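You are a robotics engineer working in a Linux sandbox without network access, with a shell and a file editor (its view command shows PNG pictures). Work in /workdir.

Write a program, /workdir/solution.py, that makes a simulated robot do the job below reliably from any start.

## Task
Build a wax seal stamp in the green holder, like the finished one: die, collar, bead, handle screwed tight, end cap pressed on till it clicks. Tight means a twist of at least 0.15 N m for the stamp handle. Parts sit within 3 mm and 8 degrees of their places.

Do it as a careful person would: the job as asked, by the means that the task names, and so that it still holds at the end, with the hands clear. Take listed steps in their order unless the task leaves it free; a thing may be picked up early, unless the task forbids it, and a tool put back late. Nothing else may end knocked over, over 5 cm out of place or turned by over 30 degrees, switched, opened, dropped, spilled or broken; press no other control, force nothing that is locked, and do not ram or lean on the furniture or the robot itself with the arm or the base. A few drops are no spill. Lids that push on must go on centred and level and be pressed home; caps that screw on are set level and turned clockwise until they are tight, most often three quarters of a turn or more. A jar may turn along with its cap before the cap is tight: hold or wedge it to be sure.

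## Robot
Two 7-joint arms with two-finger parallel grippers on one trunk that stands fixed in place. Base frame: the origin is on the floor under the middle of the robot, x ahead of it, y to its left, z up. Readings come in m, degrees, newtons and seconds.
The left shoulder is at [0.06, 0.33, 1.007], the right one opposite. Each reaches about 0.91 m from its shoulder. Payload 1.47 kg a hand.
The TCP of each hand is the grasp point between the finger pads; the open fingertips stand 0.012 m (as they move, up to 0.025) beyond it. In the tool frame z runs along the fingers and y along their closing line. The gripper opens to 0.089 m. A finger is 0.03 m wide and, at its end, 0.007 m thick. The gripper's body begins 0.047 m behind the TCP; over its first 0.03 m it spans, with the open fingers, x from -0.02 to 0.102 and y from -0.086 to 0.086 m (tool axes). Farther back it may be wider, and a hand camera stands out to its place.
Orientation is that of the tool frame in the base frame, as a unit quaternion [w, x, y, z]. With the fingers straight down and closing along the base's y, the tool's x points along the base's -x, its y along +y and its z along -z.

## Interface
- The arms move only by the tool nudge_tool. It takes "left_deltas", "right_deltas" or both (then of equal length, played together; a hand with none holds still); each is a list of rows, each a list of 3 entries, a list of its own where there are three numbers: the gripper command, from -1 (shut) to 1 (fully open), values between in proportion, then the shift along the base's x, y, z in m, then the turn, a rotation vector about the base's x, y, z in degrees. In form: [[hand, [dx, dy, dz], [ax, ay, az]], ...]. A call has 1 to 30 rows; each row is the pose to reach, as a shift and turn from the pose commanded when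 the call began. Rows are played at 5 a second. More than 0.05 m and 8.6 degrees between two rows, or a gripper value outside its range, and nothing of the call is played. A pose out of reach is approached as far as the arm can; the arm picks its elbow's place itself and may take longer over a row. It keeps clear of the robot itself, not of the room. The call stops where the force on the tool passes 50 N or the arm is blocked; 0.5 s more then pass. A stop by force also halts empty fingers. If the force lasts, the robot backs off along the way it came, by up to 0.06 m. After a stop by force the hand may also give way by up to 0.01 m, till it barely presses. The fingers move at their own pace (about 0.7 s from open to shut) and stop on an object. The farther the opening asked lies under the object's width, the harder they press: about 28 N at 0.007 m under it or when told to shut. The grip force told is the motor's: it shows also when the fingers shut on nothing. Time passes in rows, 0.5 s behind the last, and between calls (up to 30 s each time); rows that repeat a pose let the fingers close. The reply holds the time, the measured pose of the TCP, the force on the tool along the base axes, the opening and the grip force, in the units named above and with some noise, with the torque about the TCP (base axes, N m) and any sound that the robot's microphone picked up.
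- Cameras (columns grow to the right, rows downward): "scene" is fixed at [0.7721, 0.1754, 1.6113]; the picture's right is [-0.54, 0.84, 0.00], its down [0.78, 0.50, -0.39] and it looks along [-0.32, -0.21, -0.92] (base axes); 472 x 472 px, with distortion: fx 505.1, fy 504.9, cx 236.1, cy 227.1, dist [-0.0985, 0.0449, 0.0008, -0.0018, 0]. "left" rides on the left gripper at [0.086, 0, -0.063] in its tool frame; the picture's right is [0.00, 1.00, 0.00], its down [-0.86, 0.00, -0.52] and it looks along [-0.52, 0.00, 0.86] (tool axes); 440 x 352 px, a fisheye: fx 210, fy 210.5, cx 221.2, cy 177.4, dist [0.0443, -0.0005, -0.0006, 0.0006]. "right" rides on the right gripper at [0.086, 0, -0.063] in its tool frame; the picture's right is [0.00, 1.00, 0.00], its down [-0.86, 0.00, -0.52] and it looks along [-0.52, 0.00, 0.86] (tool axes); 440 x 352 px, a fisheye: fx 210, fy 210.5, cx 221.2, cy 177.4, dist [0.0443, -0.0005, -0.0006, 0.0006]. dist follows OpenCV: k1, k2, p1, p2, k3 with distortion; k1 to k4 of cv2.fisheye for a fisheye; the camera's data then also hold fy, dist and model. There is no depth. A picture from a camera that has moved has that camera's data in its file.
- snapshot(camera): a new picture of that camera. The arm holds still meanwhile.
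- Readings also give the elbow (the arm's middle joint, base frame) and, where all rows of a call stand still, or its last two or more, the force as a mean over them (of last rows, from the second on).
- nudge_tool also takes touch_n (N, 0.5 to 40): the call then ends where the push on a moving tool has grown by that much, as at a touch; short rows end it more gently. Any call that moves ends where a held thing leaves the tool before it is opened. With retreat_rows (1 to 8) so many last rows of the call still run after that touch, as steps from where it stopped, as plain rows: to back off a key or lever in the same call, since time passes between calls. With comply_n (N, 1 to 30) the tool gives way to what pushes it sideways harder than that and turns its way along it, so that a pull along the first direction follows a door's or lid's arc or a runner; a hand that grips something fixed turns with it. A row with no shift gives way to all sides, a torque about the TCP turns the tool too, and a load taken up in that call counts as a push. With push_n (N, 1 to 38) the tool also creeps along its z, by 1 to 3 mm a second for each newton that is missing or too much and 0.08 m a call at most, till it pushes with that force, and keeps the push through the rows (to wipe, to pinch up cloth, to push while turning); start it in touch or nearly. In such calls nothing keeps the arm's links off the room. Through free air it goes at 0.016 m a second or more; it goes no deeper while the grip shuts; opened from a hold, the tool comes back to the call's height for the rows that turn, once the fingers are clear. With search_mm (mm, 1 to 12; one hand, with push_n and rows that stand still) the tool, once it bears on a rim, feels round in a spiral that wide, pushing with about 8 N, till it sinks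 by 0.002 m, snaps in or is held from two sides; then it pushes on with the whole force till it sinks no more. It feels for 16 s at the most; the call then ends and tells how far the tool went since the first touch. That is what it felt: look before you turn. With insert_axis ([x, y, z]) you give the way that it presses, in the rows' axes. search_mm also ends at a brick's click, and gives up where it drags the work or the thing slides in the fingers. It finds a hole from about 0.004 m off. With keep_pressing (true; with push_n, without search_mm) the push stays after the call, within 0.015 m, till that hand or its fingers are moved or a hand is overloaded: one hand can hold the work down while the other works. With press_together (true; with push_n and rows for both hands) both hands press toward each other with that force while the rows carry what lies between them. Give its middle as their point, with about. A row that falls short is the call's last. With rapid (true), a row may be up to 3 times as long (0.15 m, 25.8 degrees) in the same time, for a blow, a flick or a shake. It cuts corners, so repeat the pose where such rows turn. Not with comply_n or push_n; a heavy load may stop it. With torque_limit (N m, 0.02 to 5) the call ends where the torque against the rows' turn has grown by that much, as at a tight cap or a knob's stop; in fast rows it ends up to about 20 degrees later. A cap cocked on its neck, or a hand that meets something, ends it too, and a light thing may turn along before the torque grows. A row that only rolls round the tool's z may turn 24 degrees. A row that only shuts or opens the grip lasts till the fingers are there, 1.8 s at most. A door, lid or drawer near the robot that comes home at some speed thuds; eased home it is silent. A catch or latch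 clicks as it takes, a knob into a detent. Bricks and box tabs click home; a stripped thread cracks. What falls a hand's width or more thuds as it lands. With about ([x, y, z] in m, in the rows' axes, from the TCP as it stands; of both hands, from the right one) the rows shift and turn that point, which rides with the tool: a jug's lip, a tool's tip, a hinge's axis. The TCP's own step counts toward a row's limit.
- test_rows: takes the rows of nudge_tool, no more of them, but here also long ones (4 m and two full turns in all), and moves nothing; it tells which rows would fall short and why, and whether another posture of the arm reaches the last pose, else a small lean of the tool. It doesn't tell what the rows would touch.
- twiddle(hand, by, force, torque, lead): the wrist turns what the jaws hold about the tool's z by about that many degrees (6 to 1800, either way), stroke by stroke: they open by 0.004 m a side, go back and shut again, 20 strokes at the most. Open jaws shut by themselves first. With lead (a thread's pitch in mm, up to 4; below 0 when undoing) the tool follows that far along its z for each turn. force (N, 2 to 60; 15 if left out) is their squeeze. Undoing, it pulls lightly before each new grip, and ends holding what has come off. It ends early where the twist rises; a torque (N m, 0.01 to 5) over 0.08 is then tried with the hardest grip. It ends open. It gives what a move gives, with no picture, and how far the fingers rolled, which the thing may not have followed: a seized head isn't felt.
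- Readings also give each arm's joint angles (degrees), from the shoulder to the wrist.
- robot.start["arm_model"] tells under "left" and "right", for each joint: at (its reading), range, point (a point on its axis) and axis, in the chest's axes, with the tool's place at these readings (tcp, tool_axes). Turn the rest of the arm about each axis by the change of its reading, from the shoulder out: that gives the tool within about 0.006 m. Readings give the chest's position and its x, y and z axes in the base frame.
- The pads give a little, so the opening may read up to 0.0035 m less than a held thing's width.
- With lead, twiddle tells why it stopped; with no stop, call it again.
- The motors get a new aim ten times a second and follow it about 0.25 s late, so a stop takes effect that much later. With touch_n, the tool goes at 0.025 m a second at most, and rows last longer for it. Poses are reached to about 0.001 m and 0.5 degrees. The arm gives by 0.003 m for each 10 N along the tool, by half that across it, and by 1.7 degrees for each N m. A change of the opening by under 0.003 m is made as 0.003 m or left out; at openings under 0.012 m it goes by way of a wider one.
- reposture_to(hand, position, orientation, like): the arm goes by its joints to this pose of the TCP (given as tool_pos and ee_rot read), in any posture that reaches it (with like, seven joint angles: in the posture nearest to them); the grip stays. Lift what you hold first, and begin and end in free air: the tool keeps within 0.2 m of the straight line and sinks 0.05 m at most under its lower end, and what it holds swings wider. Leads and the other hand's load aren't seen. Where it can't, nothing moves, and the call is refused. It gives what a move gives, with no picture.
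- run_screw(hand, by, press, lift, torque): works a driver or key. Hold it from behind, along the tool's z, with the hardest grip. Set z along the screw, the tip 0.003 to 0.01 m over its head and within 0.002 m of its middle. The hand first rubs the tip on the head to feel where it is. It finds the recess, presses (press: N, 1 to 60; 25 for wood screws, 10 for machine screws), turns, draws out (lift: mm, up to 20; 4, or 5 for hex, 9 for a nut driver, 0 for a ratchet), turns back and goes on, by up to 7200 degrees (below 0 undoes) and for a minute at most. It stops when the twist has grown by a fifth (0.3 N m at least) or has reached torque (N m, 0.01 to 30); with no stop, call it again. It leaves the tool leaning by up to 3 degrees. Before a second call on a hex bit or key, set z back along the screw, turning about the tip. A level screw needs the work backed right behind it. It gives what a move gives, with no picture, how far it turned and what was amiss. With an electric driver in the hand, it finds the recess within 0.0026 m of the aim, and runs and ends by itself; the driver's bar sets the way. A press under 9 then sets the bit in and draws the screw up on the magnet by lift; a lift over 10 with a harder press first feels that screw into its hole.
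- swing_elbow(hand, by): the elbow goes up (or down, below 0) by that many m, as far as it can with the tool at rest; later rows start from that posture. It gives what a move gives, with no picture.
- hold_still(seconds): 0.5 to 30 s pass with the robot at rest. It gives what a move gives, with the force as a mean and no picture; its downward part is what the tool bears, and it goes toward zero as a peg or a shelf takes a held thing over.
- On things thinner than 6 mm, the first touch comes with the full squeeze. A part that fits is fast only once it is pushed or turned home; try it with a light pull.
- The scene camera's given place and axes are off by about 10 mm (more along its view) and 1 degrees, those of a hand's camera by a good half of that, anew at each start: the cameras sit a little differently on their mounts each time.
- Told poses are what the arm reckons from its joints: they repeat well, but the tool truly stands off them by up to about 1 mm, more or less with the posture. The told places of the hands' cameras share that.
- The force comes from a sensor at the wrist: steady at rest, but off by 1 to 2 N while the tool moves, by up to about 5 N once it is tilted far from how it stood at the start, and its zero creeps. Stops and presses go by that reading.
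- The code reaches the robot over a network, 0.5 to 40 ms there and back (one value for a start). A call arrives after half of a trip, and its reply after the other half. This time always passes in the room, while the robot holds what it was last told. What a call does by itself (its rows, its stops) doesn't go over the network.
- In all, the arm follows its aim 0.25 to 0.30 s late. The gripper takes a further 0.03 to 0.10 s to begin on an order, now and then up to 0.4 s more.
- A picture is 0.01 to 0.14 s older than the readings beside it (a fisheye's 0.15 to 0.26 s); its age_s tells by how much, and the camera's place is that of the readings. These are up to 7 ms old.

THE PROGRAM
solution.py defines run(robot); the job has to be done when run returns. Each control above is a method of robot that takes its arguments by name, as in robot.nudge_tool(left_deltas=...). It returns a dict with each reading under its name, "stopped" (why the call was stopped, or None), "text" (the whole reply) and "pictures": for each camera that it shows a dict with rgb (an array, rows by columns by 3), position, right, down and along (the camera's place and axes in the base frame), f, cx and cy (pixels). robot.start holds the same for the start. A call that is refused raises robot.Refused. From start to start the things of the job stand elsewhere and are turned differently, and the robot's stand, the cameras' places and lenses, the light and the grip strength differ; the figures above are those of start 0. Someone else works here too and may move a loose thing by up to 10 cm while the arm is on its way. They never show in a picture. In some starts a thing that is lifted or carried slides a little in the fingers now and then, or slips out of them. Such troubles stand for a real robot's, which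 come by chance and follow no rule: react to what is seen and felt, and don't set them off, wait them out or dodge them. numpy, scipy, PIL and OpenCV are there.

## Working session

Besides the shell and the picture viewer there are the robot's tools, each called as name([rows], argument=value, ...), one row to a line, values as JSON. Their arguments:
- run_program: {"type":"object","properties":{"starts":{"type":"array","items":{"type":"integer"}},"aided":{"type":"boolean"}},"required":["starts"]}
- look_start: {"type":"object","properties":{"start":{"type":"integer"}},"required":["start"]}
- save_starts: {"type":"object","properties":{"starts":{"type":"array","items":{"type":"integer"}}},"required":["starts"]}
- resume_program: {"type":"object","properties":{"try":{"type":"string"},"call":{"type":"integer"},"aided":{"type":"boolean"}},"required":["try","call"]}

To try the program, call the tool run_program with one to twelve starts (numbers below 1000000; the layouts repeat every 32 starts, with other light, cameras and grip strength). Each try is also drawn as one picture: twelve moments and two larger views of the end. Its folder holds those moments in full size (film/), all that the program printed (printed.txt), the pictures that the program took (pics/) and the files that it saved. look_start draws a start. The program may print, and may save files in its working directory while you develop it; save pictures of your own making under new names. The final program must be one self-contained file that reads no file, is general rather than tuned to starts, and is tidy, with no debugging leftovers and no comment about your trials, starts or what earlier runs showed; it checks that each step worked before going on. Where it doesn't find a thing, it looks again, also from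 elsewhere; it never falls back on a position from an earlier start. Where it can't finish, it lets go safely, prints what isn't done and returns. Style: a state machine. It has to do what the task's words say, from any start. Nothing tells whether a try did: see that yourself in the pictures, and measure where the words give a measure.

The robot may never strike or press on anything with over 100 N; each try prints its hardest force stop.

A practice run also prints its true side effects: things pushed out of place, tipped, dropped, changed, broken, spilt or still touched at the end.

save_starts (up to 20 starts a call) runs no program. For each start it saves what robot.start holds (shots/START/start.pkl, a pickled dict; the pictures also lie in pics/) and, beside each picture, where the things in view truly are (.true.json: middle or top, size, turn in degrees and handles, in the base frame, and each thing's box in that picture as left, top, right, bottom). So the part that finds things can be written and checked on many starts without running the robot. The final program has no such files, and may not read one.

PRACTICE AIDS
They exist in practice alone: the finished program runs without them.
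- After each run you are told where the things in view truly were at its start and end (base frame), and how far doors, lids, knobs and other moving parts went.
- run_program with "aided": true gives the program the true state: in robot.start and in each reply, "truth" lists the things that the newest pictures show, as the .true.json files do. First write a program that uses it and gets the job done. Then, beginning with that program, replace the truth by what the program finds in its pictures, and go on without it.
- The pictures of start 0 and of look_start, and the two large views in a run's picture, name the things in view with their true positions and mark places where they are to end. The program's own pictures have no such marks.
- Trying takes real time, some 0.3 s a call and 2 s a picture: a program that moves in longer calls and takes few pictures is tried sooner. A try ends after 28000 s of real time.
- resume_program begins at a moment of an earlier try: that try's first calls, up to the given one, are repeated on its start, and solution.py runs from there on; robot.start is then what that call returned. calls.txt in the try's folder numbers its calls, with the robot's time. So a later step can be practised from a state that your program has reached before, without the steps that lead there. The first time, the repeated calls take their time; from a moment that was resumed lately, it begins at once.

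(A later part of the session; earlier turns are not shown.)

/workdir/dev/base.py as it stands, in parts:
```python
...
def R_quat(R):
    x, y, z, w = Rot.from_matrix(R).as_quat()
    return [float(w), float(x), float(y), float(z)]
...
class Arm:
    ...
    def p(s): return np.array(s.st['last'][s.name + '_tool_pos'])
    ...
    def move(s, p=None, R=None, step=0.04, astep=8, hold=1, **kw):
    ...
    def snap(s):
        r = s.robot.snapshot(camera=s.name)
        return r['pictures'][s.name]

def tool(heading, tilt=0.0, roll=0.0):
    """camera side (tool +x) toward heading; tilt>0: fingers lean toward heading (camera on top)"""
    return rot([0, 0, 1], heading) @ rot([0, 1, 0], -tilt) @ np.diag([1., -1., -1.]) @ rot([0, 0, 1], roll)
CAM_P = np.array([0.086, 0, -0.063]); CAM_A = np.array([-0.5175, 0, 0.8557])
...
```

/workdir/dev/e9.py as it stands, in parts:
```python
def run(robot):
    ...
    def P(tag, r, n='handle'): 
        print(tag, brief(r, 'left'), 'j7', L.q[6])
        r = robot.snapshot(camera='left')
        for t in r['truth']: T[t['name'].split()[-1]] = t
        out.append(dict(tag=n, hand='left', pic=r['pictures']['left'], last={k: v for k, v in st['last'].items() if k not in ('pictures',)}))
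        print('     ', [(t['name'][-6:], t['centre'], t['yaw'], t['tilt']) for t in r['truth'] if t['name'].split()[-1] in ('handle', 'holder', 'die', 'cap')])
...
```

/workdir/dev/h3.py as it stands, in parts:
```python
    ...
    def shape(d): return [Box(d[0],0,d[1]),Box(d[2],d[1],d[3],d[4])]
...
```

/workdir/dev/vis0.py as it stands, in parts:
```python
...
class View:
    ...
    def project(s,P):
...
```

View /workdir/dev/v.png

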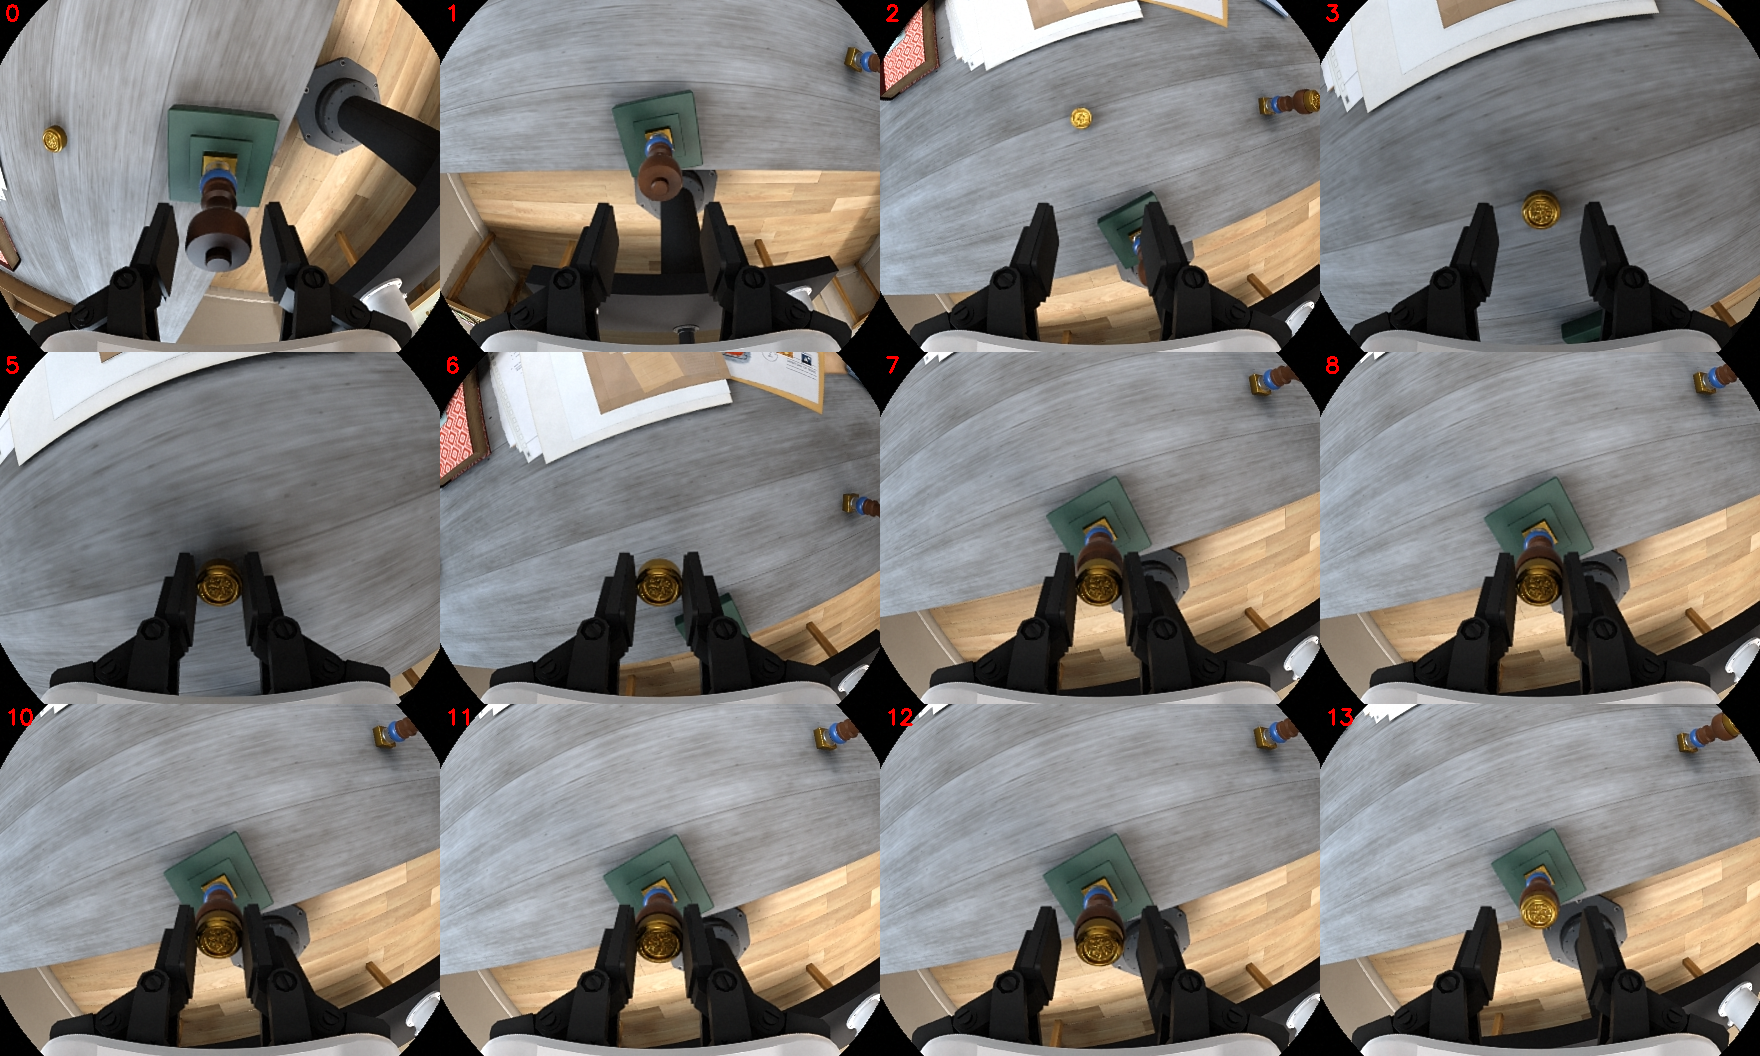

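```bash
cd /workdir; cat dev/ba.py; python3 - <<'E'
import json,numpy as np
for s in range(32):
    T={}
    for c in ['scene','left','right']:
        for t in json.load(open(f'shots/{s}/pics/000_{c}.true.json'))['things']:
            T.setdefault(t['name'].split()[-1],t)
    def d(n,y): 
        if n not in T: return 0
        c=T[n]['centre']; return np.hypot(c[0]-0.06,c[1]-y)
    y=0.33 if T['holder']['centre'][1]>0 else -0.33
    print(s,' '.join('%s %.2f/%.2f'%(n,d(n,y),d(n,-y)) for n in ['holder','die','collar','bead','handle','cap']), T['handle']['yaw'] if 'handle' in T else None)
E
```

```text
import sys; sys.path.insert(0,'dev')
from base import *; from vis0 import *
from scipy.optimize import least_squares
def rays(v,uv):
    d=(uv-v.c)/v.f; rd=np.linalg.norm(d,axis=-1)+1e-12; t=rd.copy(); k=v.k
    for _ in range(8):
        t2=t*t; t=rd/(1+t2*(k[0]+t2*(k[1]+t2*(k[2]+t2*k[3]))))
    return np.c_[d*(np.sin(t)/rd)[:,None],np.cos(t)]
RES=0.001
X,Y=np.meshgrid(np.arange(0.45,1.1,RES),np.arange(-0.45,0.45,RES))
G=np.stack([X,Y,X*0+0.76],-1)
def top(v):
    uv=v.project(G); g=v.sample(v.rgb.mean(-1),uv)
    d=np.linalg.norm(G-v.p,axis=-1); cosv=(v.p[2]-0.76)/d
    ok=(np.linalg.norm(uv-v.c,axis=-1)<235)&(uv[...,0]>3)&(uv[...,0]<436)&(uv[...,1]>3)&(uv[...,1]<np.where(np.abs(uv[...,0]-221)<60,310,205))&(d/210/cosv<0.003)
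    g=np.log(g.clip(0)+20); g=cv2.GaussianBlur(g,(0,0),1.0)-cv2.GaussianBlur(g,(0,0),5)
    return g,cv2.erode(ok.astype(np.uint8),np.ones((25,25)))
def tracks(V,S=6):
    T=[top(v) for v in V]; out=[]
    for i,(g,m) in enumerate(T):
        c=cv2.goodFeaturesToTrack(g,150,0.001,14,mask=m,blockSize=9)
        if c is None: continue
        for x,y in c[:,0].astype(int):
            if min(x,y,g.shape[1]-x,g.shape[0]-y)<S+12: continue
            tp=g[y-10:y+11,x-10:x+11]; obs=[(i,x,y)]
            for j,(h,n) in enumerate(T):
                if j==i or not n[y,x]: continue
                r=cv2.matchTemplate(h[y-10-S:y+11+S,x-10-S:x+11+S],tp,cv2.TM_CCOEFF_NORMED)
                b,a=np.unravel_index(r.argmax(),r.shape)
                if r[b,a]<0.85 or min(a,b)==0 or max(a,b)==2*S: continue
                p=r[b-1:b+2,a-1:a+2]; gr=np.array([p[1,2]-p[1,0],p[2,1]-p[0,1]])/2
                H=np.array([[p[1,2]+p[1,0]-2*p[1,1],(p[2,2]+p[0,0]-p[0,2]-p[2,0])/4],[0,p[2,1]+p[0,1]-2*p[1,1]]]); H[1,0]=H[0,1]
                if np.linalg.eigvalsh(H).max()>-0.015: continue
                d=-np.linalg.solve(H,gr); obs.append((j,x+a-S+d[0],y+b-S+d[1]))
            if len(obs)>=3: out.append(obs)
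    return out
def solve(pics,m0):
    mount=m0.copy(); V=[View(p,mount) for p in pics]
    for S in (8,4):
        tr=tracks(V,S)
        pi=np.array([k for k,t in enumerate(tr) for o in t]); vi=np.array([o[0] for t in tr for o in t])
        P=np.array([[0.45+o[1]*RES,-0.45+o[2]*RES,0.76] for t in tr for o in t])
        dc=np.array([unit((p-V[j].p)@V[j].R) for p,j in zip(P,vi)])
        R0=np.array([v.R0 for v in V])[vi]; p0=np.array([v.p0 for v in V])[vi]
        def res(m,ret=False):
            o=p0+R0@m[:3]; d=np.einsum('nij,nj->ni',R0,dc@rv(m[3:]).T)
            w=1/np.linalg.norm(P-o,axis=1)**2
            M=(np.eye(3)-d[:,:,None]*d[:,None])*w[:,None,None]
            A=np.zeros((len(tr),3,3)); b=np.zeros((len(tr),3)); np.add.at(A,pi,M); np.add.at(b,pi,np.einsum('nij,nj->ni',M,o))
            Q=np.linalg.solve(A,b[...,None])[...,0]
            if ret: return Q
            return (np.cross(unit(Q[pi]-o),d)*210).ravel()
        s=least_squares(res,mount.copy(),loss='cauchy',f_scale=0.3,x_scale=0.001); mount[:]=s.x
        Q=res(s.x,True); near=Q[:,0]<0.8
        print(len(V),len(tr),near.sum(),np.round(mount[:3]*1e3,2),np.round(np.degrees(mount[3:]),2),np.median(np.abs(s.fun)).round(3),'z',np.percentile(Q[near,2],[10,25,50]).round(4))
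    return mount.copy()
if __name__=='__main__':
    A=pickle.load(open('runs/004_start0/out.pkl','rb')); B=pickle.load(open('runs/006_start0/out.pkl','rb')); C=pickle.load(open('runs/005_start0/out.pkl','rb'))
    M=pickle.load(open('dev/mount0.pkl','rb'))
    Lp=[o['pic'] for o in A if o['tag']=='holder']; Rp=[o['pic'] for o in B if o['hand']=='right'][3:]
    out=dict(left=solve(Lp,M['left']),right=solve(Rp,M['right']))
    solve(Lp[::2],M['left']); solve(Lp[1::2],M['left']); solve(Rp[:5],M['right']); solve(Rp[5:],M['right'])
    pickle.dump(out,open('dev/mount0b.pkl','wb'))
0 holder 0.57/0.66 die 0.57/0.77 collar 0.63/0.78 bead 0.78/0.76 handle 0.69/0.57 cap 0.71/0.81 -77.0
1 holder 0.67/0.76 die 0.65/0.81 collar 0.78/0.73 bead 0.75/0.57 handle 0.57/0.81 cap 0.72/0.69 140.0
2 holder 0.64/0.70 die 0.59/0.77 collar 0.70/0.87 bead 0.65/0.87 handle 0.77/0.60 cap 0.77/0.76 116.0
3 holder 0.67/0.71 die 0.60/0.84 collar 0.66/0.87 bead 0.78/0.80 handle 0.52/0.72 cap 0.60/0.75 -140.0
4 holder 0.66/0.71 die 0.79/0.69 collar 0.80/0.52 bead 0.72/0.63 handle 0.63/0.55 cap 0.75/0.60 136.0
5 holder 0.68/0.70 die 0.72/0.64 collar 0.58/0.72 bead 0.74/0.58 handle 0.65/0.77 cap 0.78/0.66 -54.0
6 holder 0.62/0.69 die 0.70/0.65 collar 0.68/0.79 bead 0.88/0.69 handle 0.76/0.57 cap 0.78/0.71 169.0
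7 holder 0.69/0.80 die 0.60/0.72 collar 0.55/0.63 bead 0.58/0.59 handle 0.78/0.79 cap 0.58/0.80 107.0
8 holder 0.64/0.72 die 0.65/0.62 collar 0.52/0.76 bead 0.75/0.68 handle 0.60/0.56 cap 0.71/0.60 4.0
9 holder 0.63/0.74 die 0.60/0.61 collar 0.69/0.55 bead 0.73/0.85 handle 0.76/0.69 cap 0.53/0.78 -78.0
10 holder 0.70/0.72 die 0.58/0.64 collar 0.53/0.69 bead 0.49/0.79 handle 0.72/0.84 cap 0.64/0.81 -74.0
11 holder 0.65/0.74 die 0.60/0.60 collar 0.64/0.55 bead 0.53/0.73 handle 0.64/0.82 cap 0.50/0.66 91.0
12 holder 0.61/0.71 die 0.77/0.73 collar 0.72/0.65 bead 0.76/0.54 handle 0.68/0.55 cap 0.63/0.63 87.0
13 holder 0.71/0.71 die 0.68/0.50 collar 0.69/0.57 bead 0.68/0.80 handle 0.60/0.61 cap 0.51/0.67 -87.0
14 holder 0.62/0.76 die 0.78/0.52 collar 0.79/0.71 bead 0.58/0.63 handle 0.66/0.60 cap 0.73/0.77 53.0
15 holder 0.58/0.71 die 0.77/0.62 collar 0.81/0.69 bead 0.71/0.65 handle 0.76/0.72 cap 0.72/0.83 54.0
16 holder 0.61/0.80 die 0.71/0.62 collar 0.79/0.65 bead 0.66/0.71 handle 0.81/0.55 cap 0.60/0.59 -179.0
17 holder 0.65/0.65 die 0.58/0.72 collar 0.70/0.80 bead 0.53/0.76 handle 0.65/0.53 cap 0.70/0.58 101.0
18 holder 0.70/0.73 die 0.60/0.60 collar 0.65/0.56 bead 0.57/0.82 handle 0.62/0.77 cap 0.54/0.71 57.0
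19 holder 0.55/0.67 die 0.60/0.58 collar 0.56/0.79 bead 0.61/0.52 handle 0.68/0.71 cap 0.64/0.75 77.0
20 holder 0.67/0.73 die 0.55/0.67 collar 0.69/0.60 bead 0.75/0.68 handle 0.60/0.78 cap 0.79/0.65 -173.0
21 holder 0.60/0.67 die 0.69/0.77 collar 0.52/0.71 bead 0.74/0.59 handle 0.76/0.78 cap 0.68/0.61 -74.0
22 holder 0.68/0.75 die 0.68/0.65 collar 0.58/0.64 bead 0.69/0.88 handle 0.77/0.64 cap 0.56/0.67 20.0
23 holder 0.62/0.71 die 0.68/0.85 collar 0.67/0.60 bead 0.72/0.67 handle 0.81/0.75 cap 0.56/0.75 30.0
24 holder 0.61/0.64 die 0.57/0.74 collar 0.66/0.61 bead 0.49/0.73 handle 0.70/0.78 cap 0.58/0.51 73.0
25 holder 0.61/0.63 die 0.82/0.63 collar 0.75/0.57 bead 0.72/0.75 handle 0.81/0.69 cap 0.70/0.59 128.0
26 holder 0.51/0.71 die 0.63/0.64 collar 0.67/0.72 bead 0.70/0.62 handle 0.71/0.78 cap 0.79/0.56 113.0
27 holder 0.61/0.68 die 0.71/0.86 collar 0.69/0.66 bead 0.63/0.60 handle 0.78/0.71 cap 0.67/0.55 145.0
28 holder 0.49/0.76 die 0.65/0.81 collar 0.81/0.70 bead 0.59/0.57 handle 0.54/0.65 cap 0.71/0.79 42.0
29 holder 0.64/0.68 die 0.75/0.74 collar 0.77/0.64 bead 0.52/0.71 handle 0.68/0.53 cap 0.76/0.80 -154.0
30 holder 0.65/0.70 die 0.62/0.58 collar 0.68/0.64 bead 0.79/0.65 handle 0.77/0.82 cap 0.56/0.74 -174.0
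31 holder 0.65/0.75 die 0.72/0.68 collar 0.65/0.61 bead 0.52/0.69 handle 0.61/0.53 cap 0.73/0.59 -52.0
```

```bash
cd /workdir; mkdir -p src; python3 - <<'E'
import pickle,numpy as np
for r in ['008','011','006']:
    o=pickle.load(open(f'runs/{r}_start0/out.pkl','rb'))
    for x in o[::6]:
        l=x['last']; print(r,l['left_tool_pos'],l['left_joint angles'],l['right_tool_pos'],l['right_joint angles'])
st=pickle.load(open('shots/0/start.pkl','rb'))
print(st['arm_model']['left']); print(st['arm_model']['right'])
print([ (k,v) for k,v in l.items() if 'allow' in k])
E
grep -h "short" runs/00*/printed.txt | head -8 | cut -c1-400
```

```text
008 [0.6173, 0.2015, 0.8199] [6.2, 29.5, 7.6, 102.5, -4.6, 48.5, -7.2] [0.4202, -0.3494, 1.0497] [-31.2, -25.4, 22.9, 125.6, 9.5, 78.1, -12.4]
008 [0.5718, 0.0855, 0.8122] [20.9, 29.9, 5.3, 102.8, -3.6, 48.4, 40.2] [0.4199, -0.3494, 1.05] [-31.2, -25.4, 22.9, 125.6, 9.5, 78.1, -12.4]
008 [0.5744, 0.0863, 0.8614] [16.2, 25.5, 10.5, 101.3, -5.4, 53.9, 8.9] [0.4204, -0.3495, 1.0497] [-31.2, -25.3, 22.9, 125.6, 9.5, 78.1, -12.4]
008 [0.7551, -0.0278, 0.7904] [22.9, 64.4, 8.6, 53.8, -10.7, 42.3, 4.8] [0.4204, -0.3495, 1.0497] [-31.1, -25.3, 22.9, 125.6, 9.5, 78.1, -12.4]
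008 [0.5719, 0.0874, 0.9214] [12.0, 9.4, 13.5, 120.8, -3.0, 30.2, 0.2] [0.4204, -0.3495, 1.0497] [-31.1, -25.3, 22.8, 125.6, 9.5, 78.1, -12.4]
008 [0.4496, 0.2995, 0.9998] [1.2, -16.5, 3.0, 128.5, 0.8, 67.8, -15.8] [0.5661, -0.0519, 0.8172] [22.1, 22.5, 8.6, 123.6, -132.5, 24.2, 145.1]
008 [0.5729, 0.0863, 0.8831] [12.2, 24.1, 15.3, 100.2, -7.4, 56.8, -4.6] [0.42, -0.3499, 1.0493] [35.3, -27.9, -30.6, 125.7, -14.3, 78.9, 10.5]
011 [0.5711, 0.0867, 0.8722] [9.9, 24.6, 17.9, 101.8, -9.0, 54.8, -40.8] [0.42, -0.3499, 1.0494] [35.2, -27.8, -30.5, 125.7, -14.2, 78.9, 10.4]
011 [0.7418, 0.1139, 0.9199] [12.5, 40.9, 7.7, 71.3, -6.5, 53.0, 3.8] [0.42, -0.3499, 1.0494] [35.2, -27.8, -30.5, 125.7, -14.2, 78.9, 10.4]
011 [0.5765, 0.0849, 0.8994] [16.8, 13.9, 9.4, 116.6, -8.1, 34.1, 14.6] [0.42, -0.3499, 1.0494] [35.2, -27.8, -30.5, 125.7, -14.2, 78.9, 10.4]
006 [0.6355, 0.1865, 0.8349] [150.8, -36.7, -151.6, 124.7, -59.2, -23.3, -167.8] [0.4703, -0.1971, 1.0605] [95.9, -27.2, -63.3, 110.7, -24.3, 82.9, -141.3]
006 [0.4195, 0.3499, 1.05] [-53.5, -31.6, 39.1, 125.0, 19.5, 81.2, -22.0] [0.6069, -0.109, 0.8361] [127.2, -74.1, -98.9, 129.5, -135.9, 57.2, -95.1]
006 [0.4198, 0.3498, 1.0501] [-53.4, -31.5, 39.0, 124.9, 19.5, 81.2, -21.9] [0.5711, -0.1171, 0.8312] [13.9, 25.4, 9.6, 107.0, -5.4, 48.1, 13.2]
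006 [0.4195, 0.3498, 1.0503] [-53.3, -31.5, 39.0, 124.9, 19.4, 81.2, -21.9] [0.7164, -0.0526, 0.7793] [56.2, 81.1, -67.7, 92.2, -35.9, -55.5, 84.8]
{'at': [72.6, -24.55, -41.41, 117.94, -16.18, 81.37, -143.64], 'range': [[-175.0, 175.0], [-116.0, 118.0], [-175.0, 175.0], [-3.0, 181.0], [-175.0, 175.0], [-95.0, 178.0], [-175.0, 175.0]], 'point': [[0.06, 0.33, 0.0], [0.06, 0.33, 0.0], [0.0236, 0.4462, 0.2665], [0.0674, 0.4224, 0.2829], [0.3619, 0.2323, 0.3048], [0.3619, 0.2323, 0.3048], [0.4231, 0.1874, 0.2078]], 'axis': [[0.0, 0.0, -1.0], [0.9542, 0.2991, 0.0], [0.1243, -0.3965, -0.9096], [0.5358, 0.7984, -0.2748], [-0.7961, 0.5861, 0.1508], [0.593, 0.8052, 0.0006], [0.0002, -0.0009, 1.0]], 'slides': [False, False, False, False, False, False, False], 'tcp': [0.423, 0.1875, 0.058], 'tool_axes': [[-1.0, 0.0002, 0.0002], [0.0002, 1.0, 0.0009], [-0.0002, 0.0009, -1.0]]}
{'at': [95.98, -27.19, -63.28, 110.64, -24.26, 82.92, -141.33], 'range': [[-175.0, 175.0], [-116.0, 118.0], [-175.0, 175.0], [-3.0, 181.0], [-175.0, 175.0], [-95.0, 178.0], [-175.0, 175.0]], 'point': [[0.06, -0.33, 0.0], [0.06, -0.33, 0.0], [0.0739, -0.4632, 0.2606], [0.1184, -0.4374, 0.2714], [0.4106, -0.2448, 0.3], [0.4106, -0.2448, 0.3], [0.4701, -0.1972, 0.2032]], 'axis': [[0.0, 0.0, 1.0], [-0.9946, -0.1041, 0.0], [0.0476, -0.4545, 0.8895], [-0.5299, 0.7434, 0.4082], [0.7756, 0.6194, -0.1212], [-0.624, 0.7814, 0.0004], [0.0014, 0.0016, -1.0]], 'slides': [False, False, False, False, False, False, False], 'tcp': [0.4704, -0.197, 0.0534], 'tool_axes': [[-1.0, 0.001, -0.0014], [0.001, 1.0, 0.0016], [0.0014, 0.0016, -1.0]]}
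[("right joints allow a turn about the tool's z of", [320.0, -300.0])]
{'stopped': None, 'text': "left hand would fall short: row 1, 3 (row 1: the arm would meet the robot's body; short by 0.0 m and 4.0 degrees; no clear posture reaches the last pose from here)", 'left hand would fall short': "row 1, 3 (row 1: the arm would meet the robot's body; short by 0.0 m and 4.0 degrees; no clear posture reaches the last pose from here)"}
```

```bash
cd /workdir; cat > src/a_geo.py <<'E'
import cv2
import numpy as np
from scipy import ndimage
from scipy.optimize import least_squares
from scipy.spatial.transform import Rotation

MM = 0.001
UP = np.array([0.0, 0.0, 1.0])


# ---------------------------------------------------------------- geometry

def unit(v):
    return v / (np.linalg.norm(v, axis=-1, keepdims=True) + 1e-12)


def wrap(degrees, period=360.0):
    return (degrees + period / 2) % period - period / 2


def turn(rotvec):
    return Rotation.from_rotvec(rotvec).as_matrix()


def pose(position, rotation=None):
    T = np.eye(4)
    T[:3, 3] = position
    if rotation is not None:
        T[:3, :3] = rotation
    return T


def inverse(T):
    return pose(-T[:3, 3] @ T[:3, :3], T[:3, :3].T)


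def apply(T, points):
    return points @ T[:3, :3].T + T[:3, 3]


def shifted(T, shift):
    return pose(T[:3, 3] + shift, T[:3, :3])


def euler(yaw, pitch=0.0, roll=0.0):
    return Rotation.from_euler("ZYX", [yaw, pitch, roll], degrees=True).as_matrix()


def hand_rotation(heading, tilt=0.0, lean=0.0):
    """Fingers down, camera toward `heading`; `tilt` swings them toward the camera, `lean` sideways."""
    return euler(heading, -tilt, 180.0 + lean)


def hand_angles(T):
    yaw, pitch, roll = Rotation.from_matrix(T[:3, :3]).as_euler("ZYX", degrees=True)
    return np.array([yaw, -pitch, wrap(roll - 180.0)])


def bearing(v):
    return np.degrees(np.arctan2(v[1], v[0]))


def gap(a, b):
    """Distance and angle between two poses."""
    angle = Rotation.from_matrix(a[:3, :3] @ b[:3, :3].T).magnitude()
    return np.linalg.norm(a[:3, 3] - b[:3, 3]), np.degrees(angle)

E
cat > dev/rec.py <<'E'

import pickle, traceback, time as _time
class Recorder:
    def __init__(s, robot):
        s._r = robot; s.start = robot.start; s.Refused = robot.Refused
        s.log = [('start', {}, robot.start)]; s.truth = {}; s.last = robot.start
        s.note(robot.start)
    def note(s, r):
        for t in r.get('truth', []) or []:
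            s.truth[t['name'].split()[-1]] = t
    def __getattr__(s, name):
        f = getattr(s._r, name)
        def call(**kw):
            r = f(**kw)
            s.log.append((name, kw, r)); s.note(r)
            return r
        return call
    def dump(s):
        pickle.dump(s.log, open('log.pkl', 'wb'))
E
cat > dev/c1.py <<'E'

def run(robot0):
    robot = Recorder(robot0)
    try: collect(robot)
    finally: robot.dump()
def collect(robot):
    st = {'last': robot.start}
    arms = {1: Arm(robot, 'left', st), -1: Arm(robot, 'right', st)}
    for s, a in arms.items():
        st['last'] = robot.reposture_to(hand=a.name, position=[0.40, 0.42*s, 1.03], orientation=R_quat(tool(0)), like=[0,-20,0,125,0,75,0])
        print(a.q)
    def go(a, p, R):
        h0 = hand_angles(pose(a.p, a.R))[0]; h1 = hand_angles(pose(p, R))[0]
        if abs(h0 - h1) > 150: a.move((a.p + p) / 2, tool((h0 + h1) / 2, 15), hold=0)
        a.move(p, R, hold=3)
        e = gap(pose(a.p, a.R), pose(p, R))
        if e[0] > 0.002 or e[1] > 1: print('short', a.name, p, e)
        return e[0] < 0.002
    for s, a in arms.items():
        a.g = 1
        for x, y, z, h, t in [(0.63,0.20,1.04,0,15),(0.66,0.22,1.03,80,15),(0.56,0.08,1.05,-20,40),(0.63,0.02,1.04,-80,15),(0.76,0.12,1.01,-10,0),
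                              (0.70,0.10,1.04,-45,30),(0.60,0.10,1.02,45,10),(0.62,0.12,1.03,-110,25),(0.68,0.30,1.04,0,25)]:
            R = tool(h*s, t); go(a, np.array([x, y*s, z]) - R @ CAM_P, R); a.snap()
        T = robot.truth
        for n in ['holder', 'die', 'collar', 'bead', 'handle', 'cap']:
            if n not in T: print('no', n); continue
            c = np.array(T[n]['centre'])
            if c[1] * s < 0 or (c[1] == 0 and s < 0): continue
            b = bearing(c - [0.06, 0.33*s, 0]); d = np.hypot(c[0]-0.06, c[1]-0.33*s)
            t = 0 if d < 0.69 else 25
            near = 'stamp' in T and np.hypot(*(np.array(T['stamp']['centre']) - c)[:2]) < 0.15
            for dh in ((0,) if n != 'holder' else (-70, 0, 70) if t == 0 else (0,)):
                R = tool(b + dh, t); p = np.array([c[0], c[1], 0.88 if near else 0.835]) - R @ np.array([0, 0, 0.02])
                a.g = 0.1
                go(a, np.array([p[0], p[1], 0.93]), R)
                if go(a, p, R): a.snap()
                a.move(np.array([p[0], p[1], 0.93]))
        go(a, np.array([0.40, 0.42*s, 1.03]), tool(0))
E
cat src/a_geo.py dev/base.py dev/rec.py dev/c1.py > solution.py
```

```text
(no output)
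```

run_program(starts=[1,2,3,4,7,10,13,22], aided=true)

```text
start 1: the program ran to its end; ended at 119 s after 74 calls; force stops 0; side effects: none; picture: runs/012_start1/film.png
truly, at the start (base frame, m): die holder middle [0.691, -0.096, 0.773], turned 67.0 degrees; square bee die middle [0.69, -0.186, 0.784], turned -4.0 degrees; stamp collar middle [0.735, 0.062, 0.766], turned 43.0 degrees; porcelain bead middle [0.61, 0.177, 0.766], turned 165.0 degrees; stamp handle middle [0.621, -0.249, 0.775], turned 140.0 degrees; brass end cap middle [0.678, 0.033, 0.766], turned -95.0 degrees; finished seal stamp middle [0.69, -0.265, 0.811], turned -100.0 degrees
truly, at the end (base frame, m): die holder middle [0.691, -0.096, 0.773], turned 67.0 degrees; square bee die middle [0.785, -0.214, 0.784], turned -6.0 degrees; stamp collar middle [0.735, 0.062, 0.766], turned 43.0 degrees; porcelain bead middle [0.61, 0.177, 0.766], turned 165.0 degrees; stamp handle middle [0.621, -0.249, 0.775], turned 140.0 degrees; brass end cap middle [0.678, 0.033, 0.766], turned -95.0 degrees; finished seal stamp middle [0.69, -0.265, 0.811], turned -100.0 degrees
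truly, parts that move: red diamond book cover turns from 0 (shut) to 178 (open) degrees: -0 at the start, -0 to -0 on the way, -0 at the end; top check of the blue pad turns from 0 (shut) to 170 (open) degrees: -0 at the start, -0 to -0 on the way, -0 at the end; top check of the purple pad turns from 0 (shut) to 170 (open) degrees: -0 at the start, -0 to -0 on the way, -0 at the end; black album cover turns from 0 (shut) to 178 (open) degrees: -0 at the start, -0 to -0 on the way, -0 at the end
[ -3.4 -25.1  -9.3 130.5  -4.3  74.4 -10.8]
[ -4.6 -25.1  -8.6 130.6  -3.7  74.3 -11.5]

start 2: the program ran to its end; ended at 118 s after 74 calls; force stops 0; side effects: none; picture: runs/012_start2/film.png
truly, at the start (base frame, m): die holder middle [0.64, 0.057, 0.773], turned 113.0 degrees; square bee die middle [0.631, 0.191, 0.784], turned 125.0 degrees; stamp collar middle [0.746, 0.203, 0.766], turned -93.0 degrees; porcelain bead middle [0.706, 0.254, 0.766], turned -84.0 degrees; stamp handle middle [0.639, -0.18, 0.775], turned 116.0 degrees; brass end cap middle [0.753, -0.008, 0.766], turned 20.0 degrees; finished seal stamp middle [0.69, -0.115, 0.811], turned -100.0 degrees
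truly, at the end (base frame, m): die holder middle [0.64, 0.057, 0.773], turned 113.0 degrees; square bee die middle [0.631, 0.191, 0.784], turned 125.0 degrees; stamp collar middle [0.746, 0.203, 0.766], turned -93.0 degrees; porcelain bead middle [0.706, 0.254, 0.766], turned -84.0 degrees; stamp handle middle [0.639, -0.18, 0.775], turned 116.0 degrees; brass end cap middle [0.753, -0.008, 0.766], turned 20.0 degrees
truly, parts that move: red diamond book cover turns from 0 (shut) to 178 (open) degrees: -0 at the start, -0 to -0 on the way, -0 at the end; black album cover turns from 0 (shut) to 178 (open) degrees: -0 at the start, -0 to -0 on the way, -0 at the end; top check of the blue pad turns from 0 (shut) to 170 (open) degrees: -0 at the start, -0 to -0 on the way, -0 at the end; top check of the purple pad turns from 0 (shut) to 170 (open) degrees: -0 at the start, -0 to -0 on the way, -0 at the end
[ -4.4 -25.1  -8.6 130.5  -3.9  74.3 -11.3]
[ -4.1 -25.1  -8.9 130.5  -3.9  74.5 -11.2]

start 3: the program ran to its end; ended at 119 s after 74 calls; force stops 0; side effects: none; picture: runs/012_start3/film.png
truly, at the start (base frame, m): die holder middle [0.665, 0.036, 0.773], turned 173.0 degrees; square bee die middle [0.657, 0.26, 0.784], turned -177.0 degrees; stamp collar middle [0.712, 0.241, 0.766], turned -174.0 degrees; porcelain bead middle [0.78, 0.027, 0.766], turned 76.0 degrees; stamp handle middle [0.563, 0.186, 0.775], turned -140.0 degrees; brass end cap middle [0.635, 0.157, 0.766], turned 34.0 degrees; finished seal stamp middle [0.69, -0.115, 0.811], turned -100.0 degrees
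truly, at the end (base frame, m): die holder middle [0.665, 0.036, 0.773], turned 173.0 degrees; square bee die middle [0.657, 0.26, 0.784], turned -177.0 degrees; stamp collar middle [0.712, 0.241, 0.766], turned -174.0 degrees; porcelain bead middle [0.78, 0.027, 0.766], turned 76.0 degrees; stamp handle middle [0.563, 0.186, 0.775], turned -140.0 degrees; brass end cap middle [0.635, 0.157, 0.766], turned 34.0 degrees
truly, parts that move: red diamond book cover turns from 0 (shut) to 178 (open) degrees: -0 at the start, -0 to -0 on the way, -0 at the end; black album cover turns from 0 (shut) to 178 (open) degrees: -0 at the start, -0 to -0 on the way, -0 at the end; top check of the blue pad turns from 0 (shut) to 170 (open) degrees: -0 at the start, -0 to -0 on the way, -0 at the end; top check of the purple pad turns from 0 (shut) to 170 (open) degrees: -0 at the start, -0 to -0 on the way, -0 at the end
[ -4.9 -25.1  -8.3 130.6  -3.5  74.2 -11.3]
[ -5.6 -25.2  -7.6 130.7  -3.5  74.2 -11.4]

start 4: the program ran to its end; ended at 117 s after 74 calls; force stops 0; side effects: none; picture: runs/012_start4/film.png
truly, at the start (base frame, m): die holder middle [0.66, 0.046, 0.773], turned -136.0 degrees; square bee die middle [0.715, -0.108, 0.784], turned -168.0 degrees; stamp collar middle [0.575, -0.287, 0.766], turned -165.0 degrees; porcelain bead middle [0.641, -0.087, 0.766], turned -102.0 degrees; stamp handle middle [0.545, -0.067, 0.775], turned 136.0 degrees; brass end cap middle [0.634, -0.159, 0.766], turned 105.0 degrees; finished seal stamp middle [0.64, -0.315, 0.811], turned -100.0 degrees
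truly, at the end (base frame, m): die holder middle [0.66, 0.046, 0.773], turned -136.0 degrees; square bee die middle [0.715, -0.108, 0.784], turned -168.0 degrees; stamp collar middle [0.575, -0.287, 0.766], turned -165.0 degrees; porcelain bead middle [0.641, -0.087, 0.766], turned -102.0 degrees; stamp handle middle [0.545, -0.067, 0.775], turned 136.0 degrees; brass end cap middle [0.634, -0.159, 0.766], turned 105.0 degrees; finished seal stamp middle [0.64, -0.315, 0.811], turned -100.0 degrees
truly, parts that move: red diamond book cover turns from 0 (shut) to 178 (open) degrees: -0 at the start, -0 to -0 on the way, -0 at the end; top check of the blue pad turns from 0 (shut) to 170 (open) degrees: -0 at the start, -0 to -0 on the way, -0 at the end; top check of the purple pad turns from 0 (shut) to 170 (open) degrees: -0 at the start, -0 to -0 on the way, -0 at the end
[ -4.6 -25.1  -8.6 130.5  -3.6  74.4 -11.3]
[ -5.1 -25.2  -8.2 130.5  -3.4  74.4 -11.4]

start 7: the program ran to its end; ended at 119 s after 74 calls; force stops 0; side effects: none; picture: runs/012_start7/film.png
truly, at the start (base frame, m): die holder middle [0.715, 0.124, 0.773], turned -71.0 degrees; square bee die middle [0.619, 0.118, 0.784], turned 156.0 degrees; stamp collar middle [0.544, 0.068, 0.766], turned -30.0 degrees; porcelain bead middle [0.543, 0.015, 0.766], turned -117.0 degrees; stamp handle middle [0.771, 0.003, 0.775], turned 107.0 degrees; brass end cap middle [0.63, 0.234, 0.766], turned -129.0 degrees; finished seal stamp middle [0.69, -0.015, 0.811], turned -100.0 degrees
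truly, at the end (base frame, m): die holder middle [0.715, 0.124, 0.773], turned -71.0 degrees; square bee die middle [0.619, 0.118, 0.784], turned 156.0 degrees; stamp collar middle [0.544, 0.068, 0.766], turned -30.0 degrees; porcelain bead middle [0.543, 0.015, 0.766], turned -117.0 degrees; stamp handle middle [0.771, 0.003, 0.775], turned 107.0 degrees; brass end cap middle [0.63, 0.234, 0.766], turned -129.0 degrees
truly, parts that move: top check of the blue pad turns from 0 (shut) to 170 (open) degrees: -0 at the start, -0 to -0 on the way, -0 at the end; top check of the purple pad turns from 0 (shut) to 170 (open) degrees: -0 at the start, -0 to -0 on the way, -0 at the end; black album cover turns from 0 (shut) to 178 (open) degrees: -0 at the start, -0 to -0 on the way, -0 at the end
[ -4.4 -25.1  -8.6 130.6  -3.9  74.3 -11.1]
[ -3.6 -25.1  -9.5 130.5  -4.1  74.4 -10.8]

start 10: the program ran to its end; ended at 105 s after 66 calls; force stops 0; side effects: none; picture: runs/012_start10/film.png
truly, at the start (base frame, m): die holder middle [0.685, -0.019, 0.773], turned 92.0 degrees; square bee die middle [0.566, -0.054, 0.784], turned 51.0 degrees; stamp collar middle [0.56, -0.142, 0.766], turned -173.0 degrees; porcelain bead middle [0.552, -0.285, 0.766], turned -169.0 degrees; stamp handle middle [0.756, -0.136, 0.775], turned -74.0 degrees; brass end cap middle [0.688, -0.183, 0.766], turned 177.0 degrees; finished seal stamp middle [0.69, -0.265, 0.811], turned -100.0 degrees
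truly, at the end (base frame, m): die holder middle [0.685, -0.019, 0.773], turned 92.0 degrees; square bee die middle [0.566, -0.054, 0.784], turned 51.0 degrees; stamp collar middle [0.56, -0.142, 0.766], turned -173.0 degrees; porcelain bead middle [0.552, -0.285, 0.766], turned -169.0 degrees; stamp handle middle [0.756, -0.136, 0.775], turned -74.0 degrees; brass end cap middle [0.688, -0.183, 0.766], turned 177.0 degrees; finished seal stamp middle [0.69, -0.265, 0.811], turned -100.0 degrees
truly, parts that move: red diamond book cover turns from 0 (shut) to 178 (open) degrees: -0 at the start, -0 to -0 on the way, -0 at the end; top check of the blue pad turns from 0 (shut) to 170 (open) degrees: -0 at the start, -0 to -0 on the way, -0 at the end; top check of the purple pad turns from 0 (shut) to 170 (open) degrees: -0 at the start, -0 to -0 on the way, -0 at the end; black album cover turns from 0 (shut) to 178 (open) degrees: -0 at the start, -0 to -0 on the way, -0 at the end
[ -3.4 -25.3  -9.6 130.5  -4.   74.4 -11.1]
[ -4.8 -25.1  -8.3 130.6  -3.6  74.3 -11.3]

start 13: the program ran to its end; ended at 104 s after 66 calls; force stops 0; side effects: none; picture: runs/012_start13/film.png
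truly, at the start (base frame, m): die holder middle [0.687, 0.004, 0.773], turned 149.0 degrees; square bee die middle [0.527, -0.162, 0.784], turned 65.0 degrees; stamp collar middle [0.589, -0.107, 0.766], turned -141.0 degrees; porcelain bead middle [0.713, 0.138, 0.766], turned -131.0 degrees; stamp handle middle [0.571, 0.012, 0.775], turned -87.0 degrees; brass end cap middle [0.536, 0.138, 0.766], turned 149.0 degrees; finished seal stamp middle [0.64, -0.165, 0.811], turned -100.0 degrees
truly, at the end (base frame, m): die holder middle [0.687, 0.004, 0.773], turned 149.0 degrees; square bee die middle [0.527, -0.162, 0.784], turned 65.0 degrees; stamp collar middle [0.589, -0.107, 0.766], turned -141.0 degrees; porcelain bead middle [0.713, 0.138, 0.766], turned -131.0 degrees; stamp handle middle [0.571, 0.012, 0.775], turned -87.0 degrees; brass end cap middle [0.536, 0.138, 0.766], turned 149.0 degrees; finished seal stamp middle [0.64, -0.165, 0.811], turned -100.0 degrees
truly, parts that move: red diamond book cover turns from 0 (shut) to 178 (open) degrees: -0 at the start, -0 to -0 on the way, -0 at the end; top check of the blue pad turns from 0 (shut) to 170 (open) degrees: -0 at the start, -0 to -0 on the way, -0 at the end; top check of the purple pad turns from 0 (shut) to 170 (open) degrees: -0 at the start, -0 to -0 on the way, -0 at the end; black album cover turns from 0 (shut) to 178 (open) degrees: -0 at the start, -0 to -0 on the way, -0 at the end
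[ -4.  -25.3  -9.  130.6  -3.9  74.4 -11.1]
[ -4.4 -25.3  -8.7 130.7  -3.8  74.2 -11. ]

start 22: the program ran to its end; ended at 118 s after 74 calls; force stops 0; side effects: none; picture: runs/012_start22/film.png
truly, at the start (base frame, m): die holder middle [0.696, -0.076, 0.773], turned -67.0 degrees; square bee die middle [0.633, 0.028, 0.784], turned 135.0 degrees; stamp collar middle [0.573, -0.049, 0.766], turned -135.0 degrees; porcelain bead middle [0.741, -0.224, 0.766], turned -78.0 degrees; stamp handle middle [0.674, 0.137, 0.775], turned 20.0 degrees; brass end cap middle [0.573, -0.098, 0.766], turned 169.0 degrees; finished seal stamp middle [0.69, -0.215, 0.811], turned -100.0 degrees
truly, at the end (base frame, m): die holder middle [0.696, -0.076, 0.773], turned -67.0 degrees; square bee die middle [0.633, 0.028, 0.784], turned 135.0 degrees; stamp collar middle [0.573, -0.049, 0.766], turned -135.0 degrees; porcelain bead middle [0.741, -0.224, 0.766], turned -78.0 degrees; stamp handle middle [0.674, 0.137, 0.775], turned 20.0 degrees; brass end cap middle [0.573, -0.098, 0.766], turned 169.0 degrees; finished seal stamp middle [0.69, -0.215, 0.811], turned -100.0 degrees
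truly, parts that move: red diamond book cover turns from 0 (shut) to 178 (open) degrees: -0 at the start, -0 to -0 on the way, -0 at the end; top check of the blue pad turns from 0 (shut) to 170 (open) degrees: -0 at the start, -0 to -0 on the way, -0 at the end; top check of the purple pad turns from 0 (shut) to 170 (open) degrees: -0 at the start, -0 to -0 on the way, -0 at the end; black album cover turns from 0 (shut) to 178 (open) degrees: -0 at the start, -0 to -0 on the way, -0 at the end
[ -4.3 -25.   -8.9 130.4  -3.6  74.5 -11.4]
[ -4.7 -25.2  -8.6 130.6  -3.5  74.3 -11.4]
```

```bash
cd /workdir; cat > dev/lg.py <<'E'
import pickle,numpy as np,cv2,sys
def shots(run):
    log=pickle.load(open(f'/workdir/runs/{run}/log.pkl','rb')); out=[]; last=log[0][2]; T={}
    for i,(n,kw,r) in enumerate(log):
        for t in r.get('truth',[]) or []: T[t['name'].split()[-1]]=t
        if 'left_tool_pos' in r: last=r
        if n=='snapshot': out.append(dict(i=i,hand=kw['camera'],pic=r['pictures'][kw['camera']],last=last,truth=dict(T),seen={t['name'].split()[-1] for t in r.get('truth',[]) or []}))
    return out
def sheet(ims,cols,path='/workdir/dev/v.png',scale=1,labels=None):
    o=[]
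    for i,im in enumerate(ims):
        im=np.ascontiguousarray(np.clip(im,0,255).astype(np.uint8)[...,::-1]) if im.ndim==3 else cv2.cvtColor(np.clip(im,0,255).astype(np.uint8),cv2.COLOR_GRAY2BGR)
        if scale!=1: im=cv2.resize(im,None,fx=scale,fy=scale,interpolation=cv2.INTER_AREA if scale<1 else cv2.INTER_CUBIC)
        cv2.putText(im,str(labels[i] if labels else i),(3,14),0,0.5,(0,0,255),1); o.append(im)
    H=max(i.shape[0] for i in o);W=max(i.shape[1] for i in o)
    o=[cv2.copyMakeBorder(i,0,H-i.shape[0],0,W-i.shape[1],0) for i in o]
    while len(o)%cols: o.append(o[0]*0)
    cv2.imwrite(path,np.vstack([np.hstack(o[i:i+cols]) for i in range(0,len(o),cols)]))
if __name__=='__main__':
    S=shots(sys.argv[1]); idx=eval(sys.argv[2]) if len(sys.argv)>2 else range(len(S))
    sheet([S[i]['pic']['rgb'] for i in idx],int(sys.argv[3]) if len(sys.argv)>3 else 4,scale=float(sys.argv[4]) if len(sys.argv)>4 else 1,labels=['%d:%d'%(i,S[i]['i']) for i in idx])
E
python3 - <<'E'
import sys; sys.path.insert(0,'/workdir/dev')
from lg import *
ims=[]
for s,ii in ((1,(0,2,3)),(2,(0,1,4)),(7,(0,2,3)),(22,(0,2,3))):
    S=shots(f'012_start{s}'); ims+=[S[i]['pic']['rgb'] for i in ii]
sheet(ims,4)
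print([k for k in pickle.load(open('runs/012_start1/log.pkl','rb'))[5][2]])
for n,kw,r in pickle.load(open('runs/012_start1/log.pkl','rb'))[:8]:
    if n=='snapshot': print(r.keys()); break
E
```

```text
['stopped', 'text', 'clock', 'left_tool_pos', 'left_ee_rot', 'left_force', 'left_mean force', 'left_wrist_torque', 'left_grip_width', 'left_grasp_force', 'left_joint angles', 'left_elbow', 'right_tool_pos', 'right_ee_rot', 'right_force', 'right_mean force', 'right_wrist_torque', 'right_grip_width', 'right_grasp_force', 'right_joint angles', 'right_elbow', "left joints allow a turn about the tool's z of", 'chest position', 'chest axes', 'truth', 'pictures']
dict_keys(['stopped', 'text', 'taken', 'truth', 'pictures'])
```

View /workdir/dev/v.png

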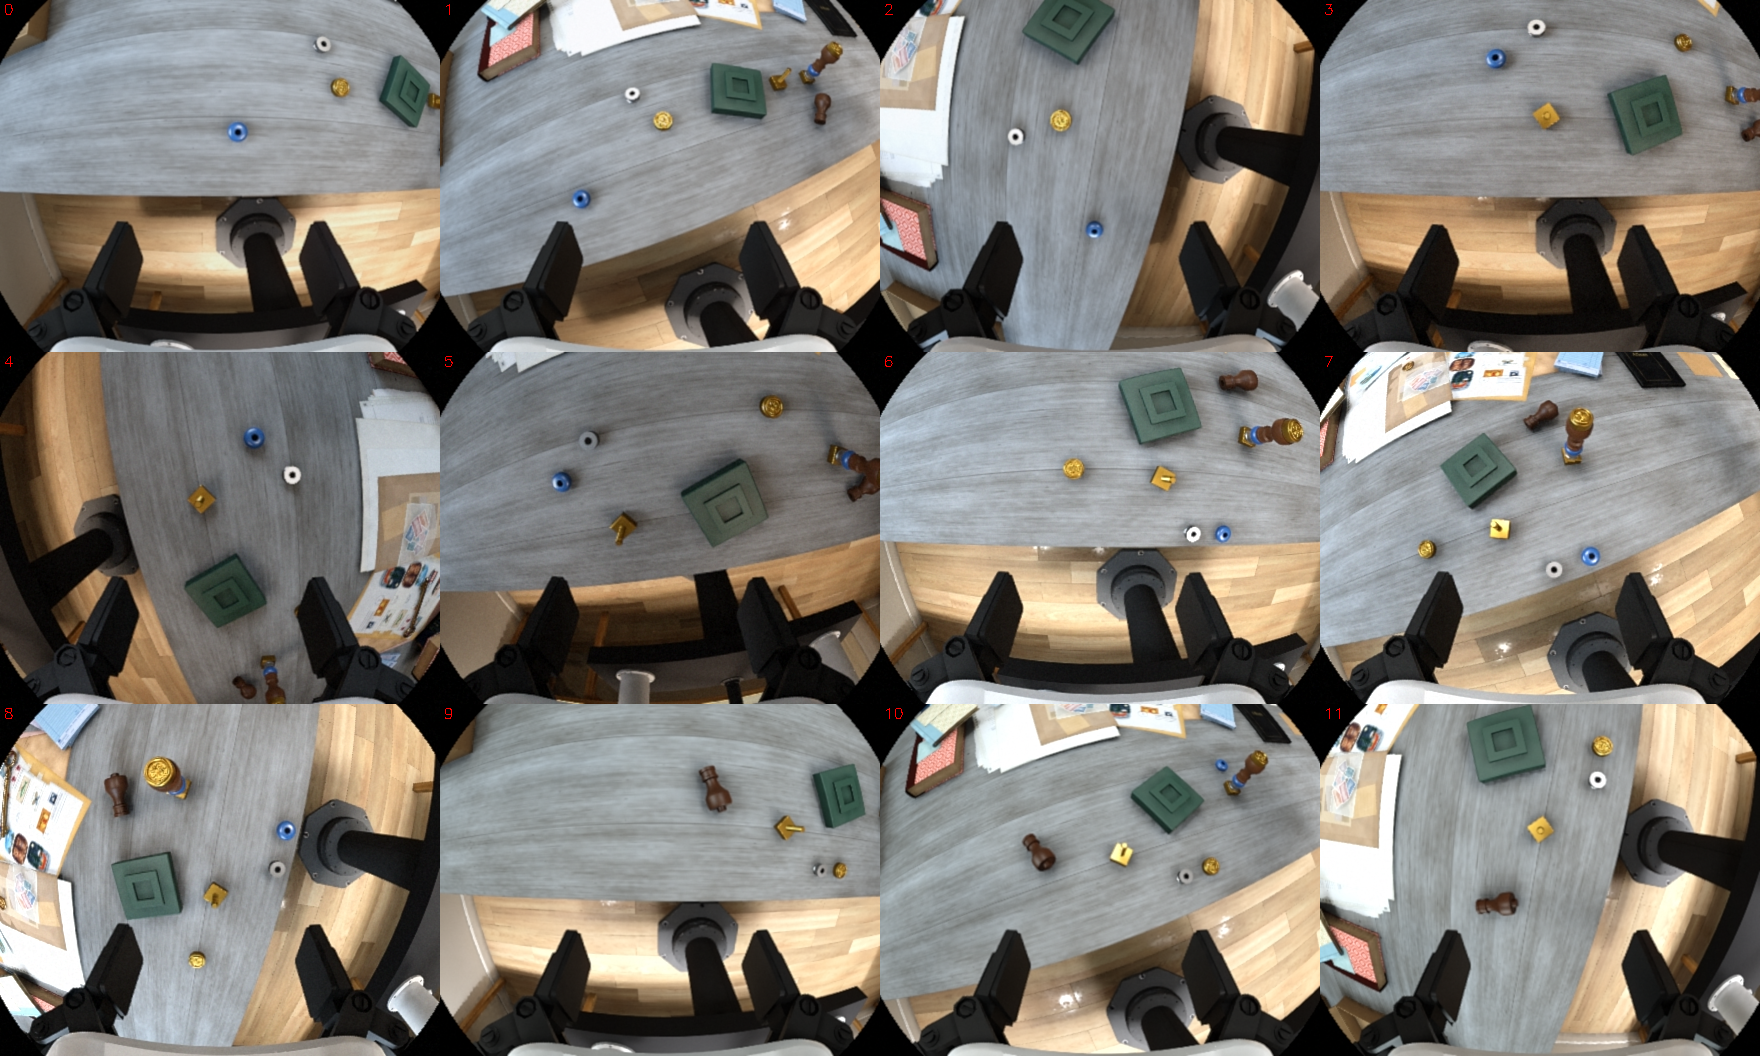

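```bash
cd /workdir; python3 - <<'E'
import sys; sys.path.insert(0,'/workdir/dev')
from lg import *
from vis0 import View
ims=[];lab=[]
for n in ['die','collar','bead','cap','handle']:
  for s in (2,3,4,7,13,22):
    S=shots(f'012_start{s}')
    best=None
    for x in S:
        if n not in x['seen']: continue
        v=View(x['pic']); c=np.array(x['truth'][n]['centre']); uv=v.project(c); d=np.linalg.norm(c-v.p)
        if 60<uv[0]<380 and 50<uv[1]<215 and (best is None or d<best[0]): best=(d,uv,x)
    d,uv,x=best; u,w=uv.astype(int); im=cv2.copyMakeBorder(x['pic']['rgb'],50,50,50,50,0)
    ims.append(im[w+8:w+92,u+8:u+92]); lab.append('%d %.2f'%(s,d))
sheet(ims,6,scale=3.5,labels=lab)
E
```

```text
(no output)
```

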